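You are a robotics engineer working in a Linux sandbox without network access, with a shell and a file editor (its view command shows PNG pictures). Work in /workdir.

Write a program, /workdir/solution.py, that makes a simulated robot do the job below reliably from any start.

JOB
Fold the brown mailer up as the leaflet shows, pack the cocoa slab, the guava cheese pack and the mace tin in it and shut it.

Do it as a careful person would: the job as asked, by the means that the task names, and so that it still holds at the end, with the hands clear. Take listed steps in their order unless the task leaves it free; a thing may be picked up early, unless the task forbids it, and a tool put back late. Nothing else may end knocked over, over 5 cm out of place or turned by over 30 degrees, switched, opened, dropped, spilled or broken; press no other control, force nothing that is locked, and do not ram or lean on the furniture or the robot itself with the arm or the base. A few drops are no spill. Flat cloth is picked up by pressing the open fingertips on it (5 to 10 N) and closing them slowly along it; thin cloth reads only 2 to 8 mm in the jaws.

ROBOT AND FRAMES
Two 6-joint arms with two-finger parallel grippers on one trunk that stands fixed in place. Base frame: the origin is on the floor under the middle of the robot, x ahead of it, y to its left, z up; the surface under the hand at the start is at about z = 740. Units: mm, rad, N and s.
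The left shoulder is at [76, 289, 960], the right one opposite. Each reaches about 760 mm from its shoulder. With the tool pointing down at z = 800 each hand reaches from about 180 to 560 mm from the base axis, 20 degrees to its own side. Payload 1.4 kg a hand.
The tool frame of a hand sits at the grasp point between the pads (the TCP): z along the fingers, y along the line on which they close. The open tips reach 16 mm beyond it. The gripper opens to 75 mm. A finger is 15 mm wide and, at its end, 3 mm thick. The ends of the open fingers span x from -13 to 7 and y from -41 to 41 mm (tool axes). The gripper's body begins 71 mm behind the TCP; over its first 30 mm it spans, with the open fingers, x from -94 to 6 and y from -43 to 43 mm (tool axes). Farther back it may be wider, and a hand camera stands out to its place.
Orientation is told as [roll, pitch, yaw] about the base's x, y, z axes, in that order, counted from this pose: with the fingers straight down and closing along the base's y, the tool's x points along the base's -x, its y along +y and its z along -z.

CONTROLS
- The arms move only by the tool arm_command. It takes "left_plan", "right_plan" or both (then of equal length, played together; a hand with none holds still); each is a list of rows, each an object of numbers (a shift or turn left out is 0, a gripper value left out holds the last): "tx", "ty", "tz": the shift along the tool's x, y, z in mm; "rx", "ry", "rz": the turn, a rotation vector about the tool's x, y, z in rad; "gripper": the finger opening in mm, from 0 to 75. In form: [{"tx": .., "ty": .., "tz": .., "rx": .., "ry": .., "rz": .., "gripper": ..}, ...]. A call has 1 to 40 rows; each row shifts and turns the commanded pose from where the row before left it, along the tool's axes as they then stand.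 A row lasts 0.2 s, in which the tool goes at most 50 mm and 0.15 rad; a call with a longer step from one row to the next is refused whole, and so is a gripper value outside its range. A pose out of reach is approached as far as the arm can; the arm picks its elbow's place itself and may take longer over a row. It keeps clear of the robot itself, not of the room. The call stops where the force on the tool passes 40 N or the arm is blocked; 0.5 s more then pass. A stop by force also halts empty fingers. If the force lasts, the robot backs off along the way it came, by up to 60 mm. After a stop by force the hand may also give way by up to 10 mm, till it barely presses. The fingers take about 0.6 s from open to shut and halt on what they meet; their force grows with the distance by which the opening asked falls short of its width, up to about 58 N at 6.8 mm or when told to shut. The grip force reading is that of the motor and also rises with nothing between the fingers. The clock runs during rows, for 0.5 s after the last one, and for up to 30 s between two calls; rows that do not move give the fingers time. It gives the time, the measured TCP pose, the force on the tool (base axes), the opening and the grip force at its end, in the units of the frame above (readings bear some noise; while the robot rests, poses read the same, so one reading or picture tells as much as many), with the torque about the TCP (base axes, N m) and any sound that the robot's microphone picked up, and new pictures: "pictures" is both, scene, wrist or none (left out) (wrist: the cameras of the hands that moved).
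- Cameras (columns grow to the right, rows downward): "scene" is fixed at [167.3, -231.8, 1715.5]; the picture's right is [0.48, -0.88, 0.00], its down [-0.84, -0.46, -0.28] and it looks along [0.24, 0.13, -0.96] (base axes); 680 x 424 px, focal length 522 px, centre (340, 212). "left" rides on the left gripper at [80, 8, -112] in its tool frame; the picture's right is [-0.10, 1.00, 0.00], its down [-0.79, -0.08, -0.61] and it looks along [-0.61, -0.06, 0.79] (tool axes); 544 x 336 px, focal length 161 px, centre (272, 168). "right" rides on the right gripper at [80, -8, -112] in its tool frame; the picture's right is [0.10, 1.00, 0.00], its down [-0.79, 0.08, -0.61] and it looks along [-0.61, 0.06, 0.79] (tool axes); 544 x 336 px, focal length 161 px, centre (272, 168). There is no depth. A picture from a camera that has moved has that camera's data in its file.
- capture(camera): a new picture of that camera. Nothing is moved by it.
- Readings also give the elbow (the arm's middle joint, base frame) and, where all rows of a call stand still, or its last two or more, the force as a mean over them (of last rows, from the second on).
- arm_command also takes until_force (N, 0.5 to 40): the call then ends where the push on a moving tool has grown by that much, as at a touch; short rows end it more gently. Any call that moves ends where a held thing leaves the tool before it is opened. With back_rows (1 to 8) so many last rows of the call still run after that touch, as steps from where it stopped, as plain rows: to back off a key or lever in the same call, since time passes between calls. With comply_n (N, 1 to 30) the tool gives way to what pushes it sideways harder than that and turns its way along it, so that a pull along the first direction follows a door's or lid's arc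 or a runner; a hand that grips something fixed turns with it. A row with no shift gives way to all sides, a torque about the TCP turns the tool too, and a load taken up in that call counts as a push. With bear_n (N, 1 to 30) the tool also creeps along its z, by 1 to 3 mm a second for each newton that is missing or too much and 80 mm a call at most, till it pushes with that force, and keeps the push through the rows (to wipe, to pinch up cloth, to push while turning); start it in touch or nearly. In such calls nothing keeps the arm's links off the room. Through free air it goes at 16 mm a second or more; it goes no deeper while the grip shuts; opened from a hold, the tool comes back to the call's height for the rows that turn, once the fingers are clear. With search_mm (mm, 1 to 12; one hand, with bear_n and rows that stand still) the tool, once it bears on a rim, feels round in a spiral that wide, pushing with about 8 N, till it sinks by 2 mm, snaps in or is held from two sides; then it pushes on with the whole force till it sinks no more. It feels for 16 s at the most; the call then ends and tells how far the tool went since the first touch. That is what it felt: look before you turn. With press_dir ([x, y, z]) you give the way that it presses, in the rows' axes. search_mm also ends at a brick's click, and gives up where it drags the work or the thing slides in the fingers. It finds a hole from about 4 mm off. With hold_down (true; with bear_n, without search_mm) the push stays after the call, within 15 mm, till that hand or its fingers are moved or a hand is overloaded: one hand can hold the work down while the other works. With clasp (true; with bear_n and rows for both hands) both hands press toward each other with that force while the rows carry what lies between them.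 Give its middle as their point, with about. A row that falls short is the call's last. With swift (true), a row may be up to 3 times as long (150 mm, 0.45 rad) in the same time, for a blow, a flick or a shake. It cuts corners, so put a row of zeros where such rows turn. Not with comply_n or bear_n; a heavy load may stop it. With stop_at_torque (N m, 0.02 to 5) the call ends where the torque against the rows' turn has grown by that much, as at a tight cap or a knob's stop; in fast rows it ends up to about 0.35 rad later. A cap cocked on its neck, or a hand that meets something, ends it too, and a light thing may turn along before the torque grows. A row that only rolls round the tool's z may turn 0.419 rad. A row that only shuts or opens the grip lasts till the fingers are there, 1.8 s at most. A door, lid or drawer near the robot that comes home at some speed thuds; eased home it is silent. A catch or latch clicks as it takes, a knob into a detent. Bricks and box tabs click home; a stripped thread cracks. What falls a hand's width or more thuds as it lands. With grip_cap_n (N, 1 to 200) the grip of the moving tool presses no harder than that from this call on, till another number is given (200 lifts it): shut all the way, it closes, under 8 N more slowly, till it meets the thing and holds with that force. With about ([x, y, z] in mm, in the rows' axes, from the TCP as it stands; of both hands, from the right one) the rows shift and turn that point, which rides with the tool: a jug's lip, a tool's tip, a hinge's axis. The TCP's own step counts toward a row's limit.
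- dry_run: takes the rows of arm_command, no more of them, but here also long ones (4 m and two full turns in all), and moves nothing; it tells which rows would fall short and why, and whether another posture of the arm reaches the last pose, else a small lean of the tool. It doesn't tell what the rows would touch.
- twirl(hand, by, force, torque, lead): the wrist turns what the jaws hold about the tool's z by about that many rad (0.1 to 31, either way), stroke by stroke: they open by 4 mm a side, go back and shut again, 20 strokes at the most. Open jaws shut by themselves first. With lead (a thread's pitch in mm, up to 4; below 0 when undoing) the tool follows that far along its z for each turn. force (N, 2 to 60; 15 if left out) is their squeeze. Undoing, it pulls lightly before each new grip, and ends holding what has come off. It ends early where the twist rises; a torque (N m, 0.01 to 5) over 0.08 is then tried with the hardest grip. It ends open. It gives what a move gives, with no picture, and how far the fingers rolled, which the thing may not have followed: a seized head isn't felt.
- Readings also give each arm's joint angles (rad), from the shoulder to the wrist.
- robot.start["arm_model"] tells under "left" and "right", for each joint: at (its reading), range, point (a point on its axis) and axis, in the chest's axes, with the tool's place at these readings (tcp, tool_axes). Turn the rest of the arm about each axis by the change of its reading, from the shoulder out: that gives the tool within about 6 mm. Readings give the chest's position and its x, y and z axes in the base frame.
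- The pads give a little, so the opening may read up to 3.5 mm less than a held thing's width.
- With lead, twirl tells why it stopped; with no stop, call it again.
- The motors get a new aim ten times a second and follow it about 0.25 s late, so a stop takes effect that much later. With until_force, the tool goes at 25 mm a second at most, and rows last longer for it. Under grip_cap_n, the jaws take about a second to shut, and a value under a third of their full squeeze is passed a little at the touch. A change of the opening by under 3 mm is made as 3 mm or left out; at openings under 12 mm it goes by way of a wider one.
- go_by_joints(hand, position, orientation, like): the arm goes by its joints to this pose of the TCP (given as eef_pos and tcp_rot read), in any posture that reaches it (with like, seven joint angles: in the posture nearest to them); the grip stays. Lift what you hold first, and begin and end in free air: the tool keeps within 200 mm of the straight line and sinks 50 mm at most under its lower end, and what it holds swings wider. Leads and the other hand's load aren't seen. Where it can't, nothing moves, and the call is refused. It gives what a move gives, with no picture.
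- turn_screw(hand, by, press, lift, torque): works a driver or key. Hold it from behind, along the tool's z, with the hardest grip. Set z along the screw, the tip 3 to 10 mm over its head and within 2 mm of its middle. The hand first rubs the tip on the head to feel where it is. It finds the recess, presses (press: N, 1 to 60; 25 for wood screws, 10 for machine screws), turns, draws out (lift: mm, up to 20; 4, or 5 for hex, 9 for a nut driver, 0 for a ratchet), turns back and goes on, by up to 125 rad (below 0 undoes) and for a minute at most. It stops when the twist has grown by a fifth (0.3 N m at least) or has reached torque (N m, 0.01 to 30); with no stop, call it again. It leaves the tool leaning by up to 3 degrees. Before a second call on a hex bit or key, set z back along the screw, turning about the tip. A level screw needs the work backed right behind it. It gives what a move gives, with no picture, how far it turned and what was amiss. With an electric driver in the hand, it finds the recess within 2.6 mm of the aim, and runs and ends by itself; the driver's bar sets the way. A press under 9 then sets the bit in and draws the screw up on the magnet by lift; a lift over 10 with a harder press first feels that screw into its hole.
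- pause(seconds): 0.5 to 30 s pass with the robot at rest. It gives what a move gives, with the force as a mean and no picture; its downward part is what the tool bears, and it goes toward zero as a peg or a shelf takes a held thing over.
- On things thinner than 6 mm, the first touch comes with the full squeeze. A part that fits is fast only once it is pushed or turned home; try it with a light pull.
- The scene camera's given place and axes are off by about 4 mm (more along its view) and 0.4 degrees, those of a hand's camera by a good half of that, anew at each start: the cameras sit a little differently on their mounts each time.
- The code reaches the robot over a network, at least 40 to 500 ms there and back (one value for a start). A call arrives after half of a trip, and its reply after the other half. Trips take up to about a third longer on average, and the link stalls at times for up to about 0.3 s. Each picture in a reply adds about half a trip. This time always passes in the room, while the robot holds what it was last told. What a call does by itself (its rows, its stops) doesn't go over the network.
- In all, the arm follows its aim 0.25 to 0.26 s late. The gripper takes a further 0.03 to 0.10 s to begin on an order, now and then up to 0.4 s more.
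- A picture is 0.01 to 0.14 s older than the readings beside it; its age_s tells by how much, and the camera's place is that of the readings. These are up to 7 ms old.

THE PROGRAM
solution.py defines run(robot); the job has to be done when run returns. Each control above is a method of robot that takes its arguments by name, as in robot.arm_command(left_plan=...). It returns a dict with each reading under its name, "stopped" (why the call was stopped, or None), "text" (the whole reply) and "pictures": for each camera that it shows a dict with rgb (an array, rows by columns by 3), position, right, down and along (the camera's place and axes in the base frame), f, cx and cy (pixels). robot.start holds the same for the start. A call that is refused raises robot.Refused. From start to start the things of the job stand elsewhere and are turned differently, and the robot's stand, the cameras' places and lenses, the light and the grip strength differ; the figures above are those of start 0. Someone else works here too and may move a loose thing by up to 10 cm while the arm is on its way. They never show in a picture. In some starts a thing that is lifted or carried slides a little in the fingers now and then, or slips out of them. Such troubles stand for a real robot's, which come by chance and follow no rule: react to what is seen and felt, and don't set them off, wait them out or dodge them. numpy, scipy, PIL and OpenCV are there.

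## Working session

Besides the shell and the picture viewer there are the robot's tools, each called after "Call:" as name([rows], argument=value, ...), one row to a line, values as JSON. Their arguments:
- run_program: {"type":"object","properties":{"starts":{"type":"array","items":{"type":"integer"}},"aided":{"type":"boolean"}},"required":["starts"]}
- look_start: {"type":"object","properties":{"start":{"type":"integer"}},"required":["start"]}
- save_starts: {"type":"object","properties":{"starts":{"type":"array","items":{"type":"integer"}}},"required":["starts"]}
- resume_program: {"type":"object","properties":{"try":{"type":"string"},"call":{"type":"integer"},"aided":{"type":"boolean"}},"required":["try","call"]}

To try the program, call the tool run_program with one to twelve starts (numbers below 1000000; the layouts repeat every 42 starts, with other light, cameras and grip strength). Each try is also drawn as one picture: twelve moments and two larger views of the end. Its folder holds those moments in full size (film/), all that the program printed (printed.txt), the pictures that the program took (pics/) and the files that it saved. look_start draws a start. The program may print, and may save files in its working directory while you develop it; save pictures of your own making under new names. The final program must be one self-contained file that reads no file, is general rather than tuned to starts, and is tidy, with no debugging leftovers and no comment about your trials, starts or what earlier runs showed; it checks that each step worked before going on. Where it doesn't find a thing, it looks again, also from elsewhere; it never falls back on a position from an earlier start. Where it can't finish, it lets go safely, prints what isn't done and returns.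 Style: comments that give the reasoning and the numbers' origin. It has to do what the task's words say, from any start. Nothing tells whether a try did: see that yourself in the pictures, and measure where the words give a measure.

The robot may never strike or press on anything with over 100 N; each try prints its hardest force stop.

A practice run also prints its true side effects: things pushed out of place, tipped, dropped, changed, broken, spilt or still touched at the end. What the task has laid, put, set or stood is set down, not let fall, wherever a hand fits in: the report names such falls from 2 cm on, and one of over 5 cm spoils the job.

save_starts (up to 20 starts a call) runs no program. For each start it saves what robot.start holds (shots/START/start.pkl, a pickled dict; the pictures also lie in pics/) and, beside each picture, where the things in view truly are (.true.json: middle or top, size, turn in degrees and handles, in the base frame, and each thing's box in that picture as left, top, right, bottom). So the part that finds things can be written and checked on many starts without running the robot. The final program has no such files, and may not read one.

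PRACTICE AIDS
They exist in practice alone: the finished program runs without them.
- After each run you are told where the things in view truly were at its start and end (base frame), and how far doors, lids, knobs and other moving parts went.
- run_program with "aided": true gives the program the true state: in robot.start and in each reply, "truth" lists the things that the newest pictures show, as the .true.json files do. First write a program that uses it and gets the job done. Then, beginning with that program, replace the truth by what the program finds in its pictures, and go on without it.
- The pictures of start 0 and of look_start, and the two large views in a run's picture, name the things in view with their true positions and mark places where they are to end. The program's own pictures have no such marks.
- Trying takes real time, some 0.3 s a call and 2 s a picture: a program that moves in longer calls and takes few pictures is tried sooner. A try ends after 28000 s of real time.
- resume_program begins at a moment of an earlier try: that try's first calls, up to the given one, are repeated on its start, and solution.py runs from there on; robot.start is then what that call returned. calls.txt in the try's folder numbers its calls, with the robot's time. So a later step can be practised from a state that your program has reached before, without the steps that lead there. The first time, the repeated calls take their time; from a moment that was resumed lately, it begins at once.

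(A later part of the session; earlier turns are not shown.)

```bash
cd /workdir && cat src/40_arm.py src/50_motion.py
```

```text
# ---------------------------------------------------------------- the arms

TIP = vec(0, 0, 16)  # the fingertips, from the TCP


def attitude(fingers, camera_side):
    """Tool axes from the way the fingers point and the side the camera is on."""
    z = unit(fingers)
    x = unit(camera_side - z * (z @ camera_side))
    return np.column_stack([x, np.cross(z, x), z])


def aimed(elevation, azimuth, roll):
    """The right hand pointing inward, down by elevation and toward the lid by azimuth.  The
    camera is underneath at roll 0 and on the robot's side at roll 90."""
    fingers = vec(-cos(elevation) * cos(azimuth), cos(elevation) * sin(azimuth), -sin(elevation))
    return attitude(fingers, -UP) @ turn(UP, roll)


@dataclass(frozen=True)
class Pose:
    """The tool's point `tool` is at `point` and pushes with `force`; `gap` is asked of the jaws."""
    point: np.ndarray
    axes: np.ndarray
    gap: float = None
    tool: np.ndarray = field(default_factory=TIP.copy)
    force: np.ndarray = field(default_factory=lambda: np.zeros(3))

    @property
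    def tcp(self):
        return self.point - self.axes @ self.tool

    def but(self, **changes):
        return replace(self, **changes)

    def shifted(self, u, v, z):
        return self.but(point=self.point + (u, v, z))

    def backed(self, distance):
        return self.but(point=self.point - self.axes[:, 2] * distance)

    def pressing(self, down):
        return self.but(force=-UP * down)

    def turned(self, axis, degrees, about):
        spin = turn(axis, degrees)
        return self.but(point=about + spin @ (self.point - about), axes=spin @ self.axes)

    def mirrored(self, side):
        across, jaws = vec(side, 1, 1), vec(1, side, 1)
        return Pose(self.point * across, across[:, None] * self.axes * jaws, self.gap,
                    self.tool * jaws, self.force * across)

    def out_of(self, frame):
        return self.but(point=frame.origin + frame.axes @ self.point, axes=frame.axes @ self.axes,
                        force=frame.axes @ self.force)

    def into(self, frame):
        return self.but(point=(self.point - frame.origin) @ frame.axes, axes=frame.axes.T @ self.axes,
                        force=self.force @ frame.axes)


# A frame laid out like that of a mailer square to the robot, for moves about the table.
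BENCH = Mailer(vec(0, 0, TABLE), turn(UP, -90))


class Chain:
    """Kinematics of one arm, from the model that the robot supplies."""
    JOINTS = [0, 1, 3, 4, 5, 6]  # the model's third joint is a dummy

    def __init__(self, model, chest):
        self.home, self.limits, self.points, self.axes = (
            np.array(model[key])[self.JOINTS] for key in ('at', 'range', 'point', 'axis'))
        # The arm is straight at an elbow angle of 0.24 rad, and sticks there; 0.45 costs 3 mm of reach.
        self.limits = self.limits + np.c_[[.02, .02, .42, .02, .02, .02], [-.02] * 6]
        self.points = self.points + chest
        self.axes = self.axes / np.linalg.norm(self.axes, axis=1)[:, None]
        self.skews = np.array([skew(a) for a in self.axes])
        self.tcp = np.array(model['tcp']) + chest
        self.tool = nearest_rotation(np.array(model['tool_axes']).T)

    def forward(self, joints):
        """The TCP, the tool's axes, and a point on and the axis of each joint."""
        change = (joints - self.home)[:, None, None]
        spins = np.eye(3) + np.sin(change) * self.skews + (1 - np.cos(change)) * self.skews @ self.skews
        total, shift, points, axes = np.eye(3), np.zeros(3), [], []
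        for spin, point, axis in zip(spins, self.points, self.axes):
            points.append(total @ point + shift)
            axes.append(total @ axis)
            total = total @ spin
            shift = points[-1] - total @ point
        return total @ self.tcp + shift, total @ self.tool, np.array(points), np.array(axes)

    def jacobian(self, joints, tool):
        tcp, tool_axes, points, axes = self.forward(joints)
        return np.cross(axes, tcp + tool_axes @ tool - points).T

    def inverse(self, pose, joints, offset):
        """The nearest joints that give a pose, within limits shifted by offset, and by how many
        mm they miss it.  Where a joint is at its stop, the attitude gives way and not the point."""
        low, high = self.limits.T + offset
        for _ in range(50):
            tcp, turned, points, axes = self.forward(joints)
            place = tcp + turned @ pose.tool
            shift, spin = pose.point - place, log_rot(pose.axes @ turned.T)
            miss = np.linalg.norm(np.r_[shift, 200 * spin])
            slopes = np.vstack([np.cross(axes, place - points).T, 40 * axes.T])
            pull = slopes.T @ np.r_[shift, 40 * spin]
            free = np.ones(6, bool)
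            for _ in range(2):
                step = np.linalg.solve((slopes * free).T @ (slopes * free) + 20 * np.eye(6), pull * free)
                free &= np.where(step > 0, joints < high, joints > low)
            if abs(step).max() < 1e-4:
                break
            joints = np.clip(joints + step * min(1, .4 / abs(step).max()), low, high)
        return joints, miss


def hand_spheres(gap, side):
    """Spheres (x, y, z, radius) in tool axes that cover fingers, body, wrist and camera."""
    spheres = []
    for up in 2, 10, 20, 32, 44, 56, 68:
        heel, half = np.interp(up, [0, 15, 35, 50, 63], [-6, -22, -42, -60, -95]), np.interp(up, [0, 35, 70], [1.5, 4, 11])
        spheres += [(x, k * (gap / 2 + half), 16 - up, half) for k in (-1, 1)
                    for x in np.linspace(heel + half, 6 - half, int((6 - heel) / 16) + 2)]
    spheres += [(x, y, z, 14) for x in (-80, -56, -32, -8) for y in (-29, 0, 29) for z in (-70, -88)]
    spheres += [(-44, 0, z, 33) for z in range(-200, -100, 25)]
    spheres += [(x, 8 * side, -118, 8 if x < 70 else 16) for x in range(0, 90, 14)]
    return np.array(spheres)


def off_trunk(tcp, axes):
    """The pose leant about the fingertips until the robot accepts it: its trunk bars x < 177 below z = 865."""
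    tip = tcp + axes @ TIP
    body = [(x, y, z) for x in (-94, -44, 6) for y in (-43, 43) for z in (-101, -71)]
    for corner in body + [(97, -15, -112), (97, 15, -112)]:
        lever = axes @ (corner - TIP)
        x, _, z = tip + lever
        if (short := np.interp(z, [875, 900], [181, 100]) - x) > 0 and z < 900:
            across = np.cross(lever, EX)
            axes = rot(across * min(short, 40) / (across @ across)) @ axes
    return tip - axes @ TIP, axes


class Arm:
    """One arm: what it was told, what it reads, and how far its readings are from the truth."""
    # Spread of its errors: 6 joint zeros (rad), shoulder place (mm), camera place (mm) and
    # turn (rad) on the hand, and the sag of two wrist joints (rad per N m).
    SPREAD = vec(.02, .015, .02, .05, .04, .04, 12, 5, 5, 2, 2, 2.5, .005, .005, .005, .003, .003)
    STIFFNESS = vec(80, 80, 80, 12, 12, 12) * 1000  # N mm/rad, from pushes against the table
    GIVE = .55   # mm/N that the fingers bend sideways without the motors knowing
    LONGER = 3   # mm by which the tips touch the table sooner than they look to

    def __init__(self, side, start):
        self.side, self.name = side, HAND[side]
        self.chain = Chain(start['arm_model'][self.name], np.array(start['chest position']))
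        self.errors = np.zeros(len(self.SPREAD))
        self.read(start)
        picture = start['pictures'][self.name]
        self.mount_axes = self.axes.T @ self.picture_axes(picture)
        self.mount_told = (picture['position'] - self.tcp) @ self.axes
        self.frame = BENCH     # where this hand believes the mailer to be
        self.holding = None    # the pose with which it holds something
        self.adopt_reading()

    def read(self, reply):
        self.tcp = np.array(reply[self.name + '_eef_pos'])
        self.axes = Rotation.from_euler('xyz', reply[self.name + '_tcp_rot']).as_matrix() * (-1, 1, -1)
        self.joints = np.array(reply[self.name + '_joint angles'])[Chain.JOINTS]
        self.gap, self.squeeze = reply[self.name + '_finger_gap'], reply[self.name + '_gripper_force']

    def adopt_reading(self):
        """Take the pose that is read as the one commanded, as the robot does after a stop."""
        self.command, self.seed = (self.tcp, self.axes), self.joints
        self.goal = self.actual(TIP)

    def joint_errors(self, joints, errors):
        tcp, tool_axes, points, axes = self.chain.forward(joints)
        levers = (tcp + tool_axes @ vec(-44, 0, -110) - points[3:5]) / 1000  # to the hand's 10 N of weight
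        sag = (.007 + errors[15:17]) * (axes[3:5] * np.cross(levers, -10 * UP)).sum(1)
        return errors[:6] + np.r_[0, 0, 0, sag, 0]

    def corrected(self, tcp, axes, joints, errors):
        read = self.chain.forward(joints)
        true = self.chain.forward(joints + self.joint_errors(joints, errors))
        spin = true[1] @ read[1].T
        return true[0] + spin @ (tcp - read[0]) + errors[6:9], spin @ axes

    def actual(self, tool):
        """Where that point of the tool is, by the corrected readings."""
        tcp, axes = self.corrected(self.tcp, self.axes, self.joints, self.errors)
        return Pose(tcp + axes @ tool - UP * self.LONGER, axes, None, tool)

    @staticmethod
    def picture_axes(picture):
        return nearest_rotation(np.array([picture['right'], picture['down'], picture['along']]).T)

    def camera(self, picture, errors, on_hand=False):
        """The true camera of a picture, in the base frame or in the tool's."""
        tcp, axes = np.zeros(3), np.eye(3)
        if not on_hand:
            axes = self.picture_axes(picture) @ self.mount_axes.T
            tcp, axes = self.corrected(picture['position'] - axes @ self.mount_told, axes, picture['joints'], errors)
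        return Camera(tcp + axes @ (vec(80, -8 * self.side, -112) + errors[9:12]),
                      axes @ self.mount_axes @ rot(errors[12:15]),
                      picture['f'], vec(picture['cx'], picture['cy']) - .5)

    def offset(self, pose, joints):
        """True joints less the commanded ones: soft joints push by being aimed beyond."""
        return (self.joint_errors(joints, self.errors)
                - pose.force @ self.chain.jacobian(joints, pose.tool) / self.STIFFNESS)

    def solve(self, pose, seed=None):
        """True joints that put the tool at a pose, and by how many mm they miss it."""
        axis = pose.axes[:, 2]
        point = pose.point + self.GIVE * (pose.force - axis * (pose.force @ axis)) + UP * self.LONGER - self.errors[6:9]
        if seed is None:
            reach = point - self.chain.points[0]
            seed = vec(self.side * np.arctan2(reach[1], reach[0]), .4, 1.5, 1, 1.57, 0)
        return self.chain.inverse(pose.but(point=point), seed, self.offset(pose, seed))

    def command_for(self, pose, joints):
        return off_trunk(*self.chain.forward(joints - self.offset(pose, joints))[:2])

    def spheres(self, joints, gap):
        """Centres and radii of spheres over the hand and the forearm."""
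        tcp, axes, points, _ = self.chain.forward(joints)
        hand = HAND_SPHERES[self.side][int(round(gap / 5))]
        centres = np.r_[tcp + hand[:, :3] @ axes.T, np.linspace(points[2], points[3], 7), points[4:5]]
        return centres + self.errors[6:9] - UP * self.LONGER, np.r_[hand[:, 3], [38] * 8]


HAND_SPHERES = {side: [hand_spheres(gap, -side) for gap in range(0, 80, 5)] for side in HAND}


# ---------------------------------------------------------------- moving

class Mover:
    """Plays poses on the robot.  Poses are given for the right hand in a frame, by default
    the mailer's as that hand last saw it, and are mirrored for the left."""
    ROW = .2  # s

    def __init__(self, robot):
        self.robot = robot
        self.arms = {side: Arm(side, robot.start) for side in HAND}
        self.mailer = None
        self.board = np.full(MAP_POINTS.shape[:2], 999, 'f4')  # distance from the leaflet
        self.clicks = 0

    def take(self, reply):
        for arm in self.arms.values():
            arm.read(reply)
        self.clicks += 'click' in str(reply.get('heard', ''))
        return reply

    def wait(self, seconds):
        self.take(self.robot.pause(seconds=seconds))

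    def placed(self, side, pose, frame=None):
        return pose.mirrored(side).out_of(frame or self.arms[side].frame)

    def where(self, side, tool=TIP, frame=None):
        """The pose that the hand has reached."""
        arm = self.arms[side]
        return arm.actual(tool * (1, side, 1)).into(frame or arm.frame).mirrored(side)

    def between(self, arm, start, seed, end, count):
        """Poses and joints along a straight line of the tool point.  Large turns follow the
        joints, so that the wrist never takes the short way into its stop."""
        origin, spin = start.tcp + start.axes @ end.tool, log_rot(start.axes.T @ end.axes)
        by_joints = (seed, arm.solve(end)[0]) if np.linalg.norm(spin) > 1 else None
        for part in np.arange(1, count + 1) / count:
            axes = start.axes @ rot(spin * part)
            if by_joints and part < 1:
                axes = arm.chain.forward(by_joints[0] + (by_joints[1] - by_joints[0]) * part)[1]
            pose = end.but(point=origin + (end.point - origin) * part, axes=axes,
                           force=start.force + (end.force - start.force) * part)
            seed = arm.solve(pose, seed)[0]
            yield pose, seed

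    def rows_to(self, ends, speed):
        """Rows that take the arms, in step, to these poses ({arm: pose in the base frame})."""
        count = max(max(np.linalg.norm(end.point - arm.goal.tcp - arm.goal.axes @ end.tool) / (speed * self.ROW),
                        np.linalg.norm(log_rot(arm.goal.axes.T @ end.axes)) / .12,
                        np.linalg.norm(end.force - arm.goal.force) / 3, 1) for arm, end in ends.items())
        paths = [list(self.between(arm, arm.goal, arm.seed, end, int(np.ceil(count)))) for arm, end in ends.items()]
        for step in zip(*paths):
            commands = [arm.command_for(*part) for arm, part in zip(ends, step)]
            spins = [log_rot(arm.command[1].T @ axes) for arm, (_, axes) in zip(ends, commands)]
            shifts = [tcp - arm.command[0] for arm, (tcp, _) in zip(ends, commands)]
            pieces = int(max(np.linalg.norm(shifts, axis=1).max() / 49, np.linalg.norm(spins, axis=1).max() / .148)) + 1
            for piece in range(pieces):
                rows = {}
                for arm, (pose, _), shift, spin in zip(ends, step, shifts, spins):
                    axes = arm.command[1] @ rot(spin * piece / pieces)
                    row = dict(zip(('tx', 'ty', 'tz', 'rx', 'ry', 'rz'), (np.r_[shift @ axes, spin] / pieces).tolist()))
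                    rows[arm.side] = row if pose.gap is None else {**row, 'gripper': float(pose.gap)}
                yield rows
            for arm, (pose, joints), command in zip(ends, step, commands):
                arm.command, arm.goal, arm.seed = command, pose, joints

    def play(self, plans, speed, resumes=3, **options):
        """plans: {side: poses in the base frame}; the hands go through theirs in step."""
        def from_pose(k):
            return {side: poses[k:] or poses[-1:] for side, poses in plans.items()}

        rows = [(k, row) for k in range(max(map(len, plans.values())))
                for row in self.rows_to({self.arms[side]: poses[0] for side, poses in from_pose(k).items()}, speed)]
        for first in range(0, len(rows), 40):
            batch = rows[first:first + 40]
            why = self.take(self.robot.arm_command(
                **{HAND[side] + '_plan': [row[side] for _, row in batch] for side in plans}, **options))['stopped']
            if why:
                for arm in self.arms.values():
                    arm.adopt_reading()
                # Card that gives between working jaws is taken for a lost load: no reason to give up.
                lost = any(arm.holding and arm.name + ' hand' in why for arm in self.arms.values())
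                row = re.search(r'row (\d+)', why)
                if lost or 'left the tool' not in why or not resumes:
                    raise Mishap(why)
                return self.play(from_pose(batch[:int(row[1]) if row else 40][-1][0]), speed, resumes - 1, **options)

    def move(self, side, poses, speed=100, frame=None, other=None, **options):
        """Go through the poses in straight lines, the other hand through `other` if given."""
        plans = {side: poses, **({-side: other} if other else {})}
        self.play({s: [self.placed(s, pose, frame) for pose in plan] for s, plan in plans.items()}, speed, **options)

    def sweep(self, side, path, *stages):
        """Follow path(angle, force) through these (angle, force) stages, 10 degrees at a time."""
        steps = [np.linspace(a, b, int(abs(b[0] - a[0]) / 10) + 2)[1:] for a, b in zip(stages, stages[1:])]
        self.move(side, [path(*step) for step in np.concatenate([stages[:1]] + steps)], 60)

    def follow(self, side, poses, lead=np.zeros(3)):
        """Go through the poses one by one, aiming beyond each by as much as the soft arm has
        lagged so far.  Returns that lead."""
        for pose in poses:
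            self.move(side, [pose.shifted(*lead)], 60)
            lead = lead + .8 * (pose.point - self.where(side, pose.tool).point)
            lead = lead * min(1, 35 / np.linalg.norm(lead))
        return lead

    def settle(self, side):
        """In free air the arm rests close to its command.  If not, the robot has cut a move
        short, and the reading is the better guess of what it now commands."""
        arm = self.arms[side]
        if np.linalg.norm(arm.tcp - arm.command[0]) > 6 or np.linalg.norm(log_rot(arm.axes.T @ arm.command[1])) > .04:
            goal = arm.goal
            arm.adopt_reading()
            self.play({side: [goal]}, 100)

    def room(self, arm, route, gap):
        """The least clearance along a route from the mailer, the table and the other arm."""
        other = self.arms[-arm.side]
        theirs, their_radii = other.spheres(other.seed, other.gap)
        frames = self.mailer.frames() if self.mailer else None
        start, seed, found = arm.goal, arm.seed, []
        for end in route:
            count = np.linalg.norm(end.tcp - start.tcp) / 16 + np.linalg.norm(log_rot(start.axes.T @ end.axes)) / .13
            for pose, seed in self.between(arm, start, seed, end, int(count) + 1):
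                centres, radii = arm.spheres(seed, gap)
                apart = np.linalg.norm(centres[::3, None] - theirs[::3], axis=2) - radii[::3, None] - their_radii[::3]
                found.append(min((centres[:, 2] - radii).min() - TABLE - 12, apart.min() - 50,
                                 (on_map(self.board, centres) - radii).min(),
                                 (card_distance(frames, centres) - radii).min() if frames else 99,
                                 25 - np.linalg.norm(arm.chain.forward(seed)[0] + arm.errors[6:9] - pose.tcp)))
            start = end
        return np.array(found)

    def route(self, side, target):
        """The first of some ways, from direct to high and wide, that keeps clear of everything."""
        arm = self.arms[side]
        frame = self.mailer or BENCH
        ends = [arm.goal.but(gap=target.gap, force=np.zeros(3)), target]
        ends = [pose.into(frame).mirrored(side) for pose in ends]
        gap = max(arm.gap, target.gap or 0)
        best = -np.inf, None
        for wide, high, first in [(0, 0, 0)] + [(u, z, f) for u, z in ((0, 110), (200, 0), (0, 170), (230, 130), (270, 200), (0, 320))
                                                for f in ((0, 1, 2) if u and z else (0,))]:
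            def via(pose, u, z):
                return pose.but(point=vec(max(pose.point[0], u) if u else pose.point[0], pose.point[1], max(pose.point[2], z)))
            way = [via(ends[0], wide * (first == 1), high * (first == 2)), via(ends[0], wide, high), via(ends[1], wide, high),
                   via(ends[1], wide * (first == 1), high * (first == 2)), ends[1]]
            way = [self.placed(side, pose, frame) for before, pose in zip(ends[:1] + way, way)
                   if pose is ends[1] or np.linalg.norm(pose.point - before.point) > 1 or pose.axes is not before.axes]
            room = self.room(arm, way, gap)
            # The ends are given, so less room is asked close to them.
            steps = np.arange(len(room))
            wanted = np.minimum(12, np.minimum(room[0] + 2 * steps, room[-1] + 2 * steps[::-1]))
            if (room - wanted).min() > best[0]:
                best = (room - wanted).min(), way
            if best[0] > -1:
                break
        return best[1]

    def travel(self, side, pose, frame=None, speed=220):
        """Go through free air to a pose."""
        # A cap on the grip also slows empty jaws, so it is lifted whenever they are empty.
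        options = {} if self.arms[side].holding else {'grip_cap_n': 200}
        self.play({side: self.route(side, self.placed(side, pose, frame))}, speed, **options)
        self.settle(side)

    def reaches(self, side, pose, frame=None):
        """Whether the hand can take this pose, clear of trunk, leaflet, its own shoulder and the mailer."""
        arm = self.arms[side]
        joints, miss = arm.solve(self.placed(side, pose, frame))
        centres, radii = arm.spheres(joints, pose.gap or 0)
        tcp, axes = arm.chain.forward(joints - arm.joint_errors(joints, arm.errors))[:2]
        return (miss + np.linalg.norm(off_trunk(tcp, axes)[0] - tcp) < 1 and (on_map(self.board, centres) - radii).min() > 12
                and apart(tcp + axes @ (95, 0, -112), arm.chain.points[0]) > 88
                and (card_distance(self.mailer.frames(), centres) - radii).min() > -3)
```

```bash
cd /workdir && cat src/60_watch.py src/90_close.py src/99_run.py
```

```text
# ---------------------------------------------------------------- looking, and learning the arms

def finger_apex(rgb, expected, reach=11):
    """The pixel of a dark fingertip's point against a bright ground, or None."""
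    left, top = np.rint(expected).astype(int) - reach
    grey = rgb[top:top + 2 * reach + 1, left:left + 2 * reach + 1].astype('f4').mean(-1)
    grey = cv2.resize(grey, None, fx=4, fy=4, interpolation=cv2.INTER_CUBIC)
    ground, finger = np.median(grey[:20]), np.percentile(grey[-20:], 10)
    _, labels = cv2.connectedComponents((grey < (ground + finger) / 2).astype('u1'))
    rows, columns = np.nonzero(labels == np.bincount(labels[-1], minlength=2)[1:].argmax() + 1)
    if finger > .55 * ground or len(rows) < 50 or rows.min() < 4:
        return None
    point = columns[rows < rows.min() + 8]
    return (vec(point.mean(), rows.min()) + .5) / 4 - .5 + (left, top) if np.ptp(point) <= 32 else None


def facing(target, axes, distance):
    """A pose from which the camera sees the target, just clear of the fingers."""
    return Pose(target - axes[:, 2] * distance + axes[:, 0] * (45, 45, 0), axes, 0)


# Wrist attitudes like those of the work, so that the arms' errors are learnt where they matter.
ATTITUDES = [aimed(85, 0, 90), aimed(85, 0, 0), aimed(45, 0, 90), aimed(42, 0, 0),
             aimed(40, 45, 50), aimed(50, 20, 125), aimed(60, 70, -40)]
FROM_SIDE = facing(vec(40, 20, 30), aimed(45, 0, 90), 190)
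FROM_CORNER = facing(vec(30, 10, 30), aimed(55, 40, 50), 190)
FROM_AFAR = facing(vec(30, 10, 70), aimed(35, 0, 90), 200)
FROM_ABOVE = facing(vec(60, -30, 30), aimed(80, 0, 45), 200)


class Watcher(Mover):
    """Keeps track of the mailer.  While it lies flat, each picture of it also teaches a Kalman
    filter the errors of that arm; the filter's state is both arms' errors and x, y, yaw."""
    ROUGH = (12, 3)  # slack in height and tilt for an arm whose errors are not yet known

    def __init__(self, robot):
        super().__init__(robot)
        self.covariance = np.diag(np.r_[Arm.SPREAD, Arm.SPREAD, 60, 60, 20] ** 2)
        self.tints = {}   # the table's colour as each hand's camera shows it
        self.loose = {}   # creases that have been worked, and how far they may give
        self.work = None  # where the mailer is to lie while it is folded

    def snap(self, side):
        picture = self.robot.capture(camera=HAND[side])['pictures'][HAND[side]]
        return {**picture, 'joints': self.arms[side].joints}

    def camera(self, side, picture):
        return self.arms[side].camera(picture, self.arms[side].errors)

    def view(self, side, picture):
        return View(picture['rgb'], self.camera(side, picture), self.tints[side])

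    def balance(self, shots, blank):
        """The views of a list of (side, picture), with the table's colour taken from them."""
        for hand in HAND:
            self.tints[hand] = table_tint([(p['rgb'], self.camera(side, p)) for side, p in shots if side == hand], blank)
        return [self.view(*shot) for shot in shots]

    def believe(self, side, mailer):
        self.mailer = mailer.level()
        for arm in self.arms.values():
            if arm.side == side or not arm.holding:
                arm.frame = self.mailer

    def filter(self, side, residual, noise, gate):
        """Update the filter so that residual(errors, blank) tends to zero, unless it is an outlier."""
        own = slice(0, 17) if side > 0 else slice(17, 34)
        state = np.r_[self.arms[1].errors, self.arms[-1].errors, self.mailer.origin[:2], self.mailer.yaw]
        miss = residual(state[own], state[34:])
        slopes = np.zeros((len(miss), len(state)))
        for k in np.r_[own, 34:37]:
            nudged = state + 1e-4 * np.eye(len(state))[k]
            slopes[:, k] = (residual(nudged[own], nudged[34:]) - miss) / 1e-4
        inverse = np.linalg.inv(slopes @ self.covariance @ slopes.T + noise)
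        if miss @ inverse @ miss > gate:
            return False
        gain = self.covariance @ slopes.T @ inverse
        state = state - gain @ miss
        self.covariance = self.covariance - gain @ slopes @ self.covariance
        for arm, errors in zip((self.arms[1], self.arms[-1]), (state[:17], state[17:34])):
            arm.errors = errors
            arm.goal = arm.actual(arm.goal.tool).but(gap=arm.goal.gap)
        self.believe(side, self.mailer.at(*state[34:]))
        return True

    def forget_place(self):
        self.covariance[34:, :] = self.covariance[:, 34:] = 0
        self.covariance[34:, 34:] = np.diag(vec(60, 60, 20) ** 2)

    def learn_fingers(self, side, picture):
        """The fingertips in the picture tell where the camera sits on the hand."""
        arm = self.arms[side]
        for k in (-1, 1) if arm.gap > 20 else (0,):
            tip = vec(6, k * (arm.gap / 2 + 1.7), 16)
            found = finger_apex(picture['rgb'], arm.camera(picture, arm.errors, True).project(tip))
            if found is not None:
                self.filter(side, lambda errors, _: arm.camera(picture, errors, True).project(tip) - found,
                            np.eye(2) * .5 ** 2, 14)

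    def learn(self, side, picture):
        """Learn from a picture of the flat blank; False if it was not found in it."""
        arm, view = self.arms[side], self.view(side, picture)
        for span in 24, 130:
            fit = track(view, self.mailer, {}, (), span, self.ROUGH)
            if fit.share > .7 and fit.matched > 50:
                break
        else:
            return False

        def residual(errors, blank):
            camera = arm.camera(picture, errors)
            spin = camera.axes @ view.camera.axes.T
            origin = camera.place + spin @ (fit.mailer.origin - view.camera.place)
            return np.r_[origin - (*blank[:2], TABLE), log_rot(spin @ fit.mailer.axes @ turn(UP, -blank[2])) / DEG]

        # Friction leaves each posture off by about 0.8 mm and 0.35 degrees, whatever is learnt.
        lever = np.eye(6)
        lever[:3, 3:] = -skew(fit.mailer.origin - arm.tcp) * DEG
        noise = np.linalg.inv(fit.information) + lever @ np.diag(vec(.8, .8, .8, .35, .35, .35) ** 2) @ lever.T
        if not self.filter(side, residual, noise, 30):
            self.forget_place()  # the blank has been moved
            if not self.filter(side, residual, noise, 30):
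                return False
        self.learn_fingers(side, picture)
        return True

    def aside(self, side):
        """Out of the other hand's way and view."""
        self.travel(side, Pose(vec(290, 360, 170), aimed(70, 0, 60), 0), BENCH)

    def calibrate(self, side):
        """Look at the flat blank with the wrist turned in several ways."""
        self.aside(-side)
        middle = (self.mailer.middle - BENCH.origin) @ BENCH.axes * (side, 1, 1)
        seen = 0
        for axes in ATTITUDES:
            wanted = facing(middle, axes, 160)
            for part in np.linspace(0, 1, 6):
                pose = wanted.shifted(*(vec(170, 350) - wanted.point[:2]) * part, 0)
                u, v, _ = pose.point
                if -40 < u < 380 and 280 < v < 470 and self.reaches(side, pose, BENCH):
                    self.travel(side, pose, BENCH)
                    seen += self.learn(side, self.snap(side))
                    break
        return seen

    def angle(self, crease):
        return self.mailer.angles[crease]

    def expect(self, angles, give=6):
        """Note what a step should have done to these creases; pictures may correct it by about give."""
        self.mailer = self.mailer.folded(angles)
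        self.loose.update(dict.fromkeys(angles, give))

    def see(self, side, *searches):
        """Find the mailer in a new picture, first near where it was, then up to 13 cm away."""
        view = self.view(side, self.snap(side))
        for span in 24, 130:
            fit = track(view, self.mailer, self.loose, searches, span)
            if fit.share > .62 and fit.matched > 25:
                self.believe(side, fit.mailer)
                self.expect({name: self.angle(name) for shapes in searches for name in shapes[0]})
                return True
        return False

    def look(self, side, lookout=None, *searches):
        """Look at the mailer from the lookout or from here, and failing that from elsewhere."""
        for pose in lookout, FROM_CORNER, FROM_ABOVE, FROM_SIDE:
            if pose:
                self.travel(side, pose)
            if self.see(side, *searches):
                return
        raise Failed('the mailer is not to be seen')

    def astray(self, distance=45, angle=14):
        """Whether the mailer lies too far from its work place."""
        return apart(self.mailer.origin, self.work.origin) > distance or abs(wrap(self.mailer.yaw - self.work.yaw)) > angle

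    def approach(self, side, pose, wherever=False):
        """Go to a pose near the card and make sure that the mailer still lies where it did."""
        for tolerance in 12, 12, 16, 20:
            self.look(side, pose)
            if self.astray() and not wherever:
                raise Mishap('the mailer has been shifted')
            if np.linalg.norm(self.arms[side].goal.tcp - self.placed(side, pose).tcp) < tolerance:
                return
        raise Mishap('the hand does not get to the mailer')

    def let_go(self, side):
        """Ease off, open the jaws if they hold anything and draw the hand back along its fingers."""
        arm = self.arms[side]
        arm.holding = None
        for _ in range(3):
            opened = self.where(side).but(gap=np.interp(arm.gap, [1, 2, 5, 7], [0, 40, 40, 75]))
            with suppress(Mishap):
                return self.move(side, [opened.but(gap=None)] + [opened] * 3 + [opened.backed(60).shifted(0, 0, 20)])

    def persist(self, what, attempt, done, tries=4, measure=lambda: None):
        """Repeat an attempt, and a look at what it did, until it has worked.  After a mishap
        both hands start afresh."""
        for _ in range(tries):
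            if done():
                return
            try:
                attempt()
            except Mishap:
                for side in HAND:
                    self.let_go(side)
            measure()
        if not done():
            raise Failed(what)


# ---------------------------------------------------------------- packing and shutting

LID_CREASE = BACK_CREASE + UP * WALL
# Closed fingers flat against the back wall: the light box would slide away as the flap is curled.
BACKSTOP = Pose(BACK_CREASE + vec(25, 1, 25), aimed(30, 0, 90), 0, fingertip(0, 1))
WING_ATTITUDES = [(-30, 34, -5, 80), (0, 30, 0, 80), (40, 27, 5, 80), (70, 25, 15, 80), (100, 25, 30, 80),
                  (130, 25, 42, 65), (175, 25, 48, 45)]


def behind_wing(angle, force=0):
    """Closed fingers on the outside of a wing of the upright lid, which gives forward a little."""
    along, onward = vec(cos(angle), -sin(angle), 0), vec(-sin(angle), -cos(angle), 0)
    crease = vec(WING_U, FLOOR_V + np.interp(angle, [0, 30, 70, 120], [0, -7, -6, 0]), 108)
    return Pose(crease + along * np.interp(angle, [30, 70], [44, 41]) - 5 * onward, scheduled(WING_ATTITUDES, angle),
                0, force=onward * force)


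def lid_and_flap(lid, flap):
    """The flap's crease, and along the lid and along the flap, with the lid this far from upright."""
    along_lid, along_flap = risen(EY, 90 + lid)[0], risen(EY, 90 + lid + flap)[0]
    return LID_CREASE + LID * along_lid, along_lid, along_flap


def flap_pinch(lid, flap, gap=0):
    crease, _, along = lid_and_flap(lid, flap)
    return Pose(crease + 28 * along + 25 * EX, attitude(-EX * cos(58) - along * sin(58), EX - along), gap)


def cup(lid, flap, gap=44, down=3):
    """Open jaws over the corner of lid and flap; the front finger curls the flap under."""
    crease, _, along = lid_and_flap(lid, flap)
    point = crease + along * np.interp(lid, [0, 9, 56], [47, 43, 40]) + np.cross(along, EX) * CARD / 2 + 15 * EX
    axes = turn(EY, np.interp(lid, [0, 56], [32, 15])) @ straddle(np.interp(lid, [0, 9, 20, 38, 56], [15, 2, 7, 8, 22]))
    return Pose(point, axes, gap, fingertip(gap, 1), -UP * down)


def on_lid(lid, back, tilt, gap, down):
    """The rear fingertip on the lid, this far back from its front edge."""
    crease, along, _ = lid_and_flap(lid, 0)
    return Pose(crease - along * back + np.cross(along, EX) * CARD / 2 + 15 * EX, turn(EY, 15) @ straddle(tilt),
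                gap, fingertip(gap, -1), -UP * down)


class Packer(Folder):
    """Packs the goods and shuts the lid."""

    def __init__(self, robot):
        super().__init__(robot)
        self.packed = []

    def put_in(self, name):
        """One try at laying a good on the stack in the middle of the box."""
        place = self.sight(name)
        side, grip = self.hand_for(place), self.grip_for(place, [PACKING_GRIP])
        if not grip:
            return self.set_aside(name)
        self.travel(-side, FROM_AFAR)
        if not self.pick(name, *grip):
            return
        level = PACKING_GRIP.shifted(0, 0, CARD + THICK * len(self.packed) + 3).but(gap=None)
        pose = level.turned(EX, 10, UP * RIM)  # leaning, so that the wrist clears the flap
        # Low as far as the box, then up beside it and in over the rim, in front of the wing.
        self.move(side, [level.but(point=vec(220, -12, 26))], 120)
        self.look(-side)
        self.arms[side].frame = self.mailer
        if not self.has(side, name):
            return self.let_go(side)
        try:
            self.move(side, [pose.but(point=vec(u, v, z)) for u, v, z in
                             [(175, -12, 28), (160, -12, 88), (27, -6, 88), (-3, 0, 82)]], 120)
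            laid = self.put(side, name, pose, None, 90 - pose.point[2])
        except Mishap:
            laid = False
            self.let_go(side)
        self.move(side, [pose.but(point=vec(240, -20, 130))], 150)
        if laid or not self.lies_beside(side, name):
            self.packed.append(name)
            del self.goods[name]

    def lies_beside(self, side, name):
        """A good that slips out near the rim lands either in the box or close beside it."""
        for lookout in FROM_AFAR, FROM_ABOVE.shifted(120, 0, 0):
            self.travel(side, lookout.but(gap=70))
            misfit, place = find_good(self.view(side, self.snap(side)), name)
            if misfit < 8 and apart(place.origin, self.mailer.origin + self.mailer.axes[:, 0] * 220 * side) < 135:
                self.goods[name] = place
                return True
        return False

    def pack(self, name):
        self.insist(f'the {name} could not be packed', partial(self.put_in, name), lambda: None,
                    lambda: name in self.packed, 7)

    def lean(self):
        return self.angle('back') + self.angle('lid') - 90

    def push_wing(self, side):
        name = sided('wing', side)
        self.stand_by(side)
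        self.hold(-side, HIGH_PINCH, 8)
        start = min(self.angle(name), 70) - 35
        self.approach(side, behind_wing(start).shifted(70, 0, 5))
        self.move(side, [behind_wing(start)], 120)
        self.sweep(side, behind_wing, (start, 0), (start + 50, 1.2), (100, 2), (150, 2.5), (178, 4))
        self.wait(1)
        self.sweep(side, behind_wing, (178, 2), (70, 0))
        self.move(side, [behind_wing(70).shifted(70, -10, 20)], 120)
        self.expect({name: 95})

    def measure_wing(self, side):
        self.release(-side)
        self.stand_by(-side)
        self.look(side, facing(vec(40, 30, 110), aimed(60, 60, 40), 150),
                  anywhere('lid', -15, 30), anywhere(sided('wing', side), -10, 130))

    def fold_wing(self, side):
        self.insist('a wing would not stay in', partial(self.push_wing, side), partial(self.measure_wing, side),
                    lambda: self.angle(sided('wing', side)) > 84)

    def measure_lid(self, side):
        self.look(side, facing(vec(40, 0, 110), aimed(30, 0, 90), 170),
                  anywhere('lid', -15, 100), anywhere('flap', -10, 130))

    def bend_flap(self, side):
        """A flap that is still straight would tip the lid instead of folding, so it is bent in the jaws."""
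        self.stand_by(-side)
        self.approach(side, flap_pinch(self.lean(), self.angle('flap'), 40).backed(50))
        self.move(side, [flap_pinch(self.lean(), self.angle('flap'), 40)], 80)
        self.shut_on(side, [flap_pinch(self.lean(), self.angle('flap'))] * 7, CARD, 15)
        self.move(side, [flap_pinch(*angles) for angles in np.linspace((self.lean(), self.angle('flap')), (0, 78), 9)[1:]], 80)
        self.wait(12)
        opened = flap_pinch(0, 45, 30)
        self.move(side, [flap_pinch(0, flap) for flap in (65, 55, 45)] + [opened] * 3 + [opened.backed(60)], 80)

    def tuck(self, side):
        """Curl the flap to 116 degrees and bring the lid down with it until the flap's edge is
        behind the front wall; then the rear finger takes over and presses the lid home."""
        self.approach(-side, BACKSTOP.shifted(100, 12, 30))
        self.move(-side, [BACKSTOP.shifted(0, 12, 0), BACKSTOP, BACKSTOP], 80)
        lid, flap = max(self.lean(), 0), self.angle('flap')
        self.approach(side, cup(lid, flap - 8, 70, 0).shifted(90, -10, 25))
        self.move(side, [cup(lid, flap - 8, 70, 0).shifted(0, -8, 12)], 120)
        # The jaws stay wide until the rear finger has passed down behind the lid.
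        stages = [(0, 38, 70, 0), (3, 50, 70, 1), (6, 62, 70, 2), (8, 75, 70, 2.5), (9, 90, 70, 3), (9, 100, 70, 3),
                  (9, 101, 58, 3), (10, 103, 48, 3), (13, 110, 45, 3), (17, 116, 44, 3)]
        poses = [cup(max(lid, l), f, gap, down) for l, f, gap, down in stages if f > flap - 5]
        poses += [cup(l, 116) for l in (22, 28, 34, 40, 45, 50) if l > lid]
        poses += [on_lid(*stage) for stage in [(53, 44, 20, 45, 3), (58, 46, 18, 45, 3), (63, 47, 16, 45, 3),
                                               (67, 48, 14, 45, 3), (71, 48, 12, 52, 3), (74, 46, 10, 62, 3),
                                               (78, 45, 8, 75, 4), (83, 44, 5, 75, 5), (88, 43, 2, 75, 7), (90, 43, 2, 75, 12)]]
        self.follow(side, poses)
        self.wait(10)
        here = self.where(side)
        self.move(side, [here, here.shifted(30, 0, 90)], 80, other=[BACKSTOP.shifted(0, 12, 0), BACKSTOP.shifted(100, 12, 30)])
        self.wait(3)

    def shut(self):
        measure = partial(self.measure_lid, 1)
        self.insist('the flap would not bend', partial(self.bend_flap, 1), measure, lambda: self.angle('flap') > 25)
        # A flap that had missed the box would stand off the front wall.
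        self.insist('the lid would not stay shut', partial(self.tuck, 1), measure,
                    lambda: self.lean() > 84 and self.angle('flap') > 76)

    def hands_clear(self):
        for side in HAND:
            if self.arms[side].holding:
                self.let_go(side)
        for side in HAND:
            self.aside(side)

    def steps(self):
        return [('finding the things', self.take_stock),
                ('clearing the table', self.clear_table),
                ('laying the blank out', self.lay_out),
                ('the front wall', self.raise_front),
                ('the back wall', self.raise_back),
                ('setting the box square', lambda: self.square_up(-self.lead_side)),
                ('the first side', lambda: self.fold_side(self.lead_side)),
                ('the second side', lambda: self.fold_side(-self.lead_side)),
                *[(f'packing the {name}', partial(self.pack, name)) for name in GOODS],
                *[(f'the {HAND[side]} wing', partial(self.fold_wing, side)) for side in HAND],
                ('shutting the lid', self.shut)]


def run(robot):
    packer = Packer(robot)
    steps = packer.steps()
    for k, (_, step) in enumerate(steps):
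        try:
            step()
        except (Failed, Mishap, robot.Refused) as trouble:
            print(f'Stopped: {trouble}. Not done: {", ".join(name for name, _ in steps[k:])}.')
            break
    else:
        print('The mailer is folded, packed and shut.')
    try:
        packer.hands_clear()
    except (Mishap, robot.Refused) as trouble:
        print(f'The hands could not be drawn clear: {trouble}.')
```

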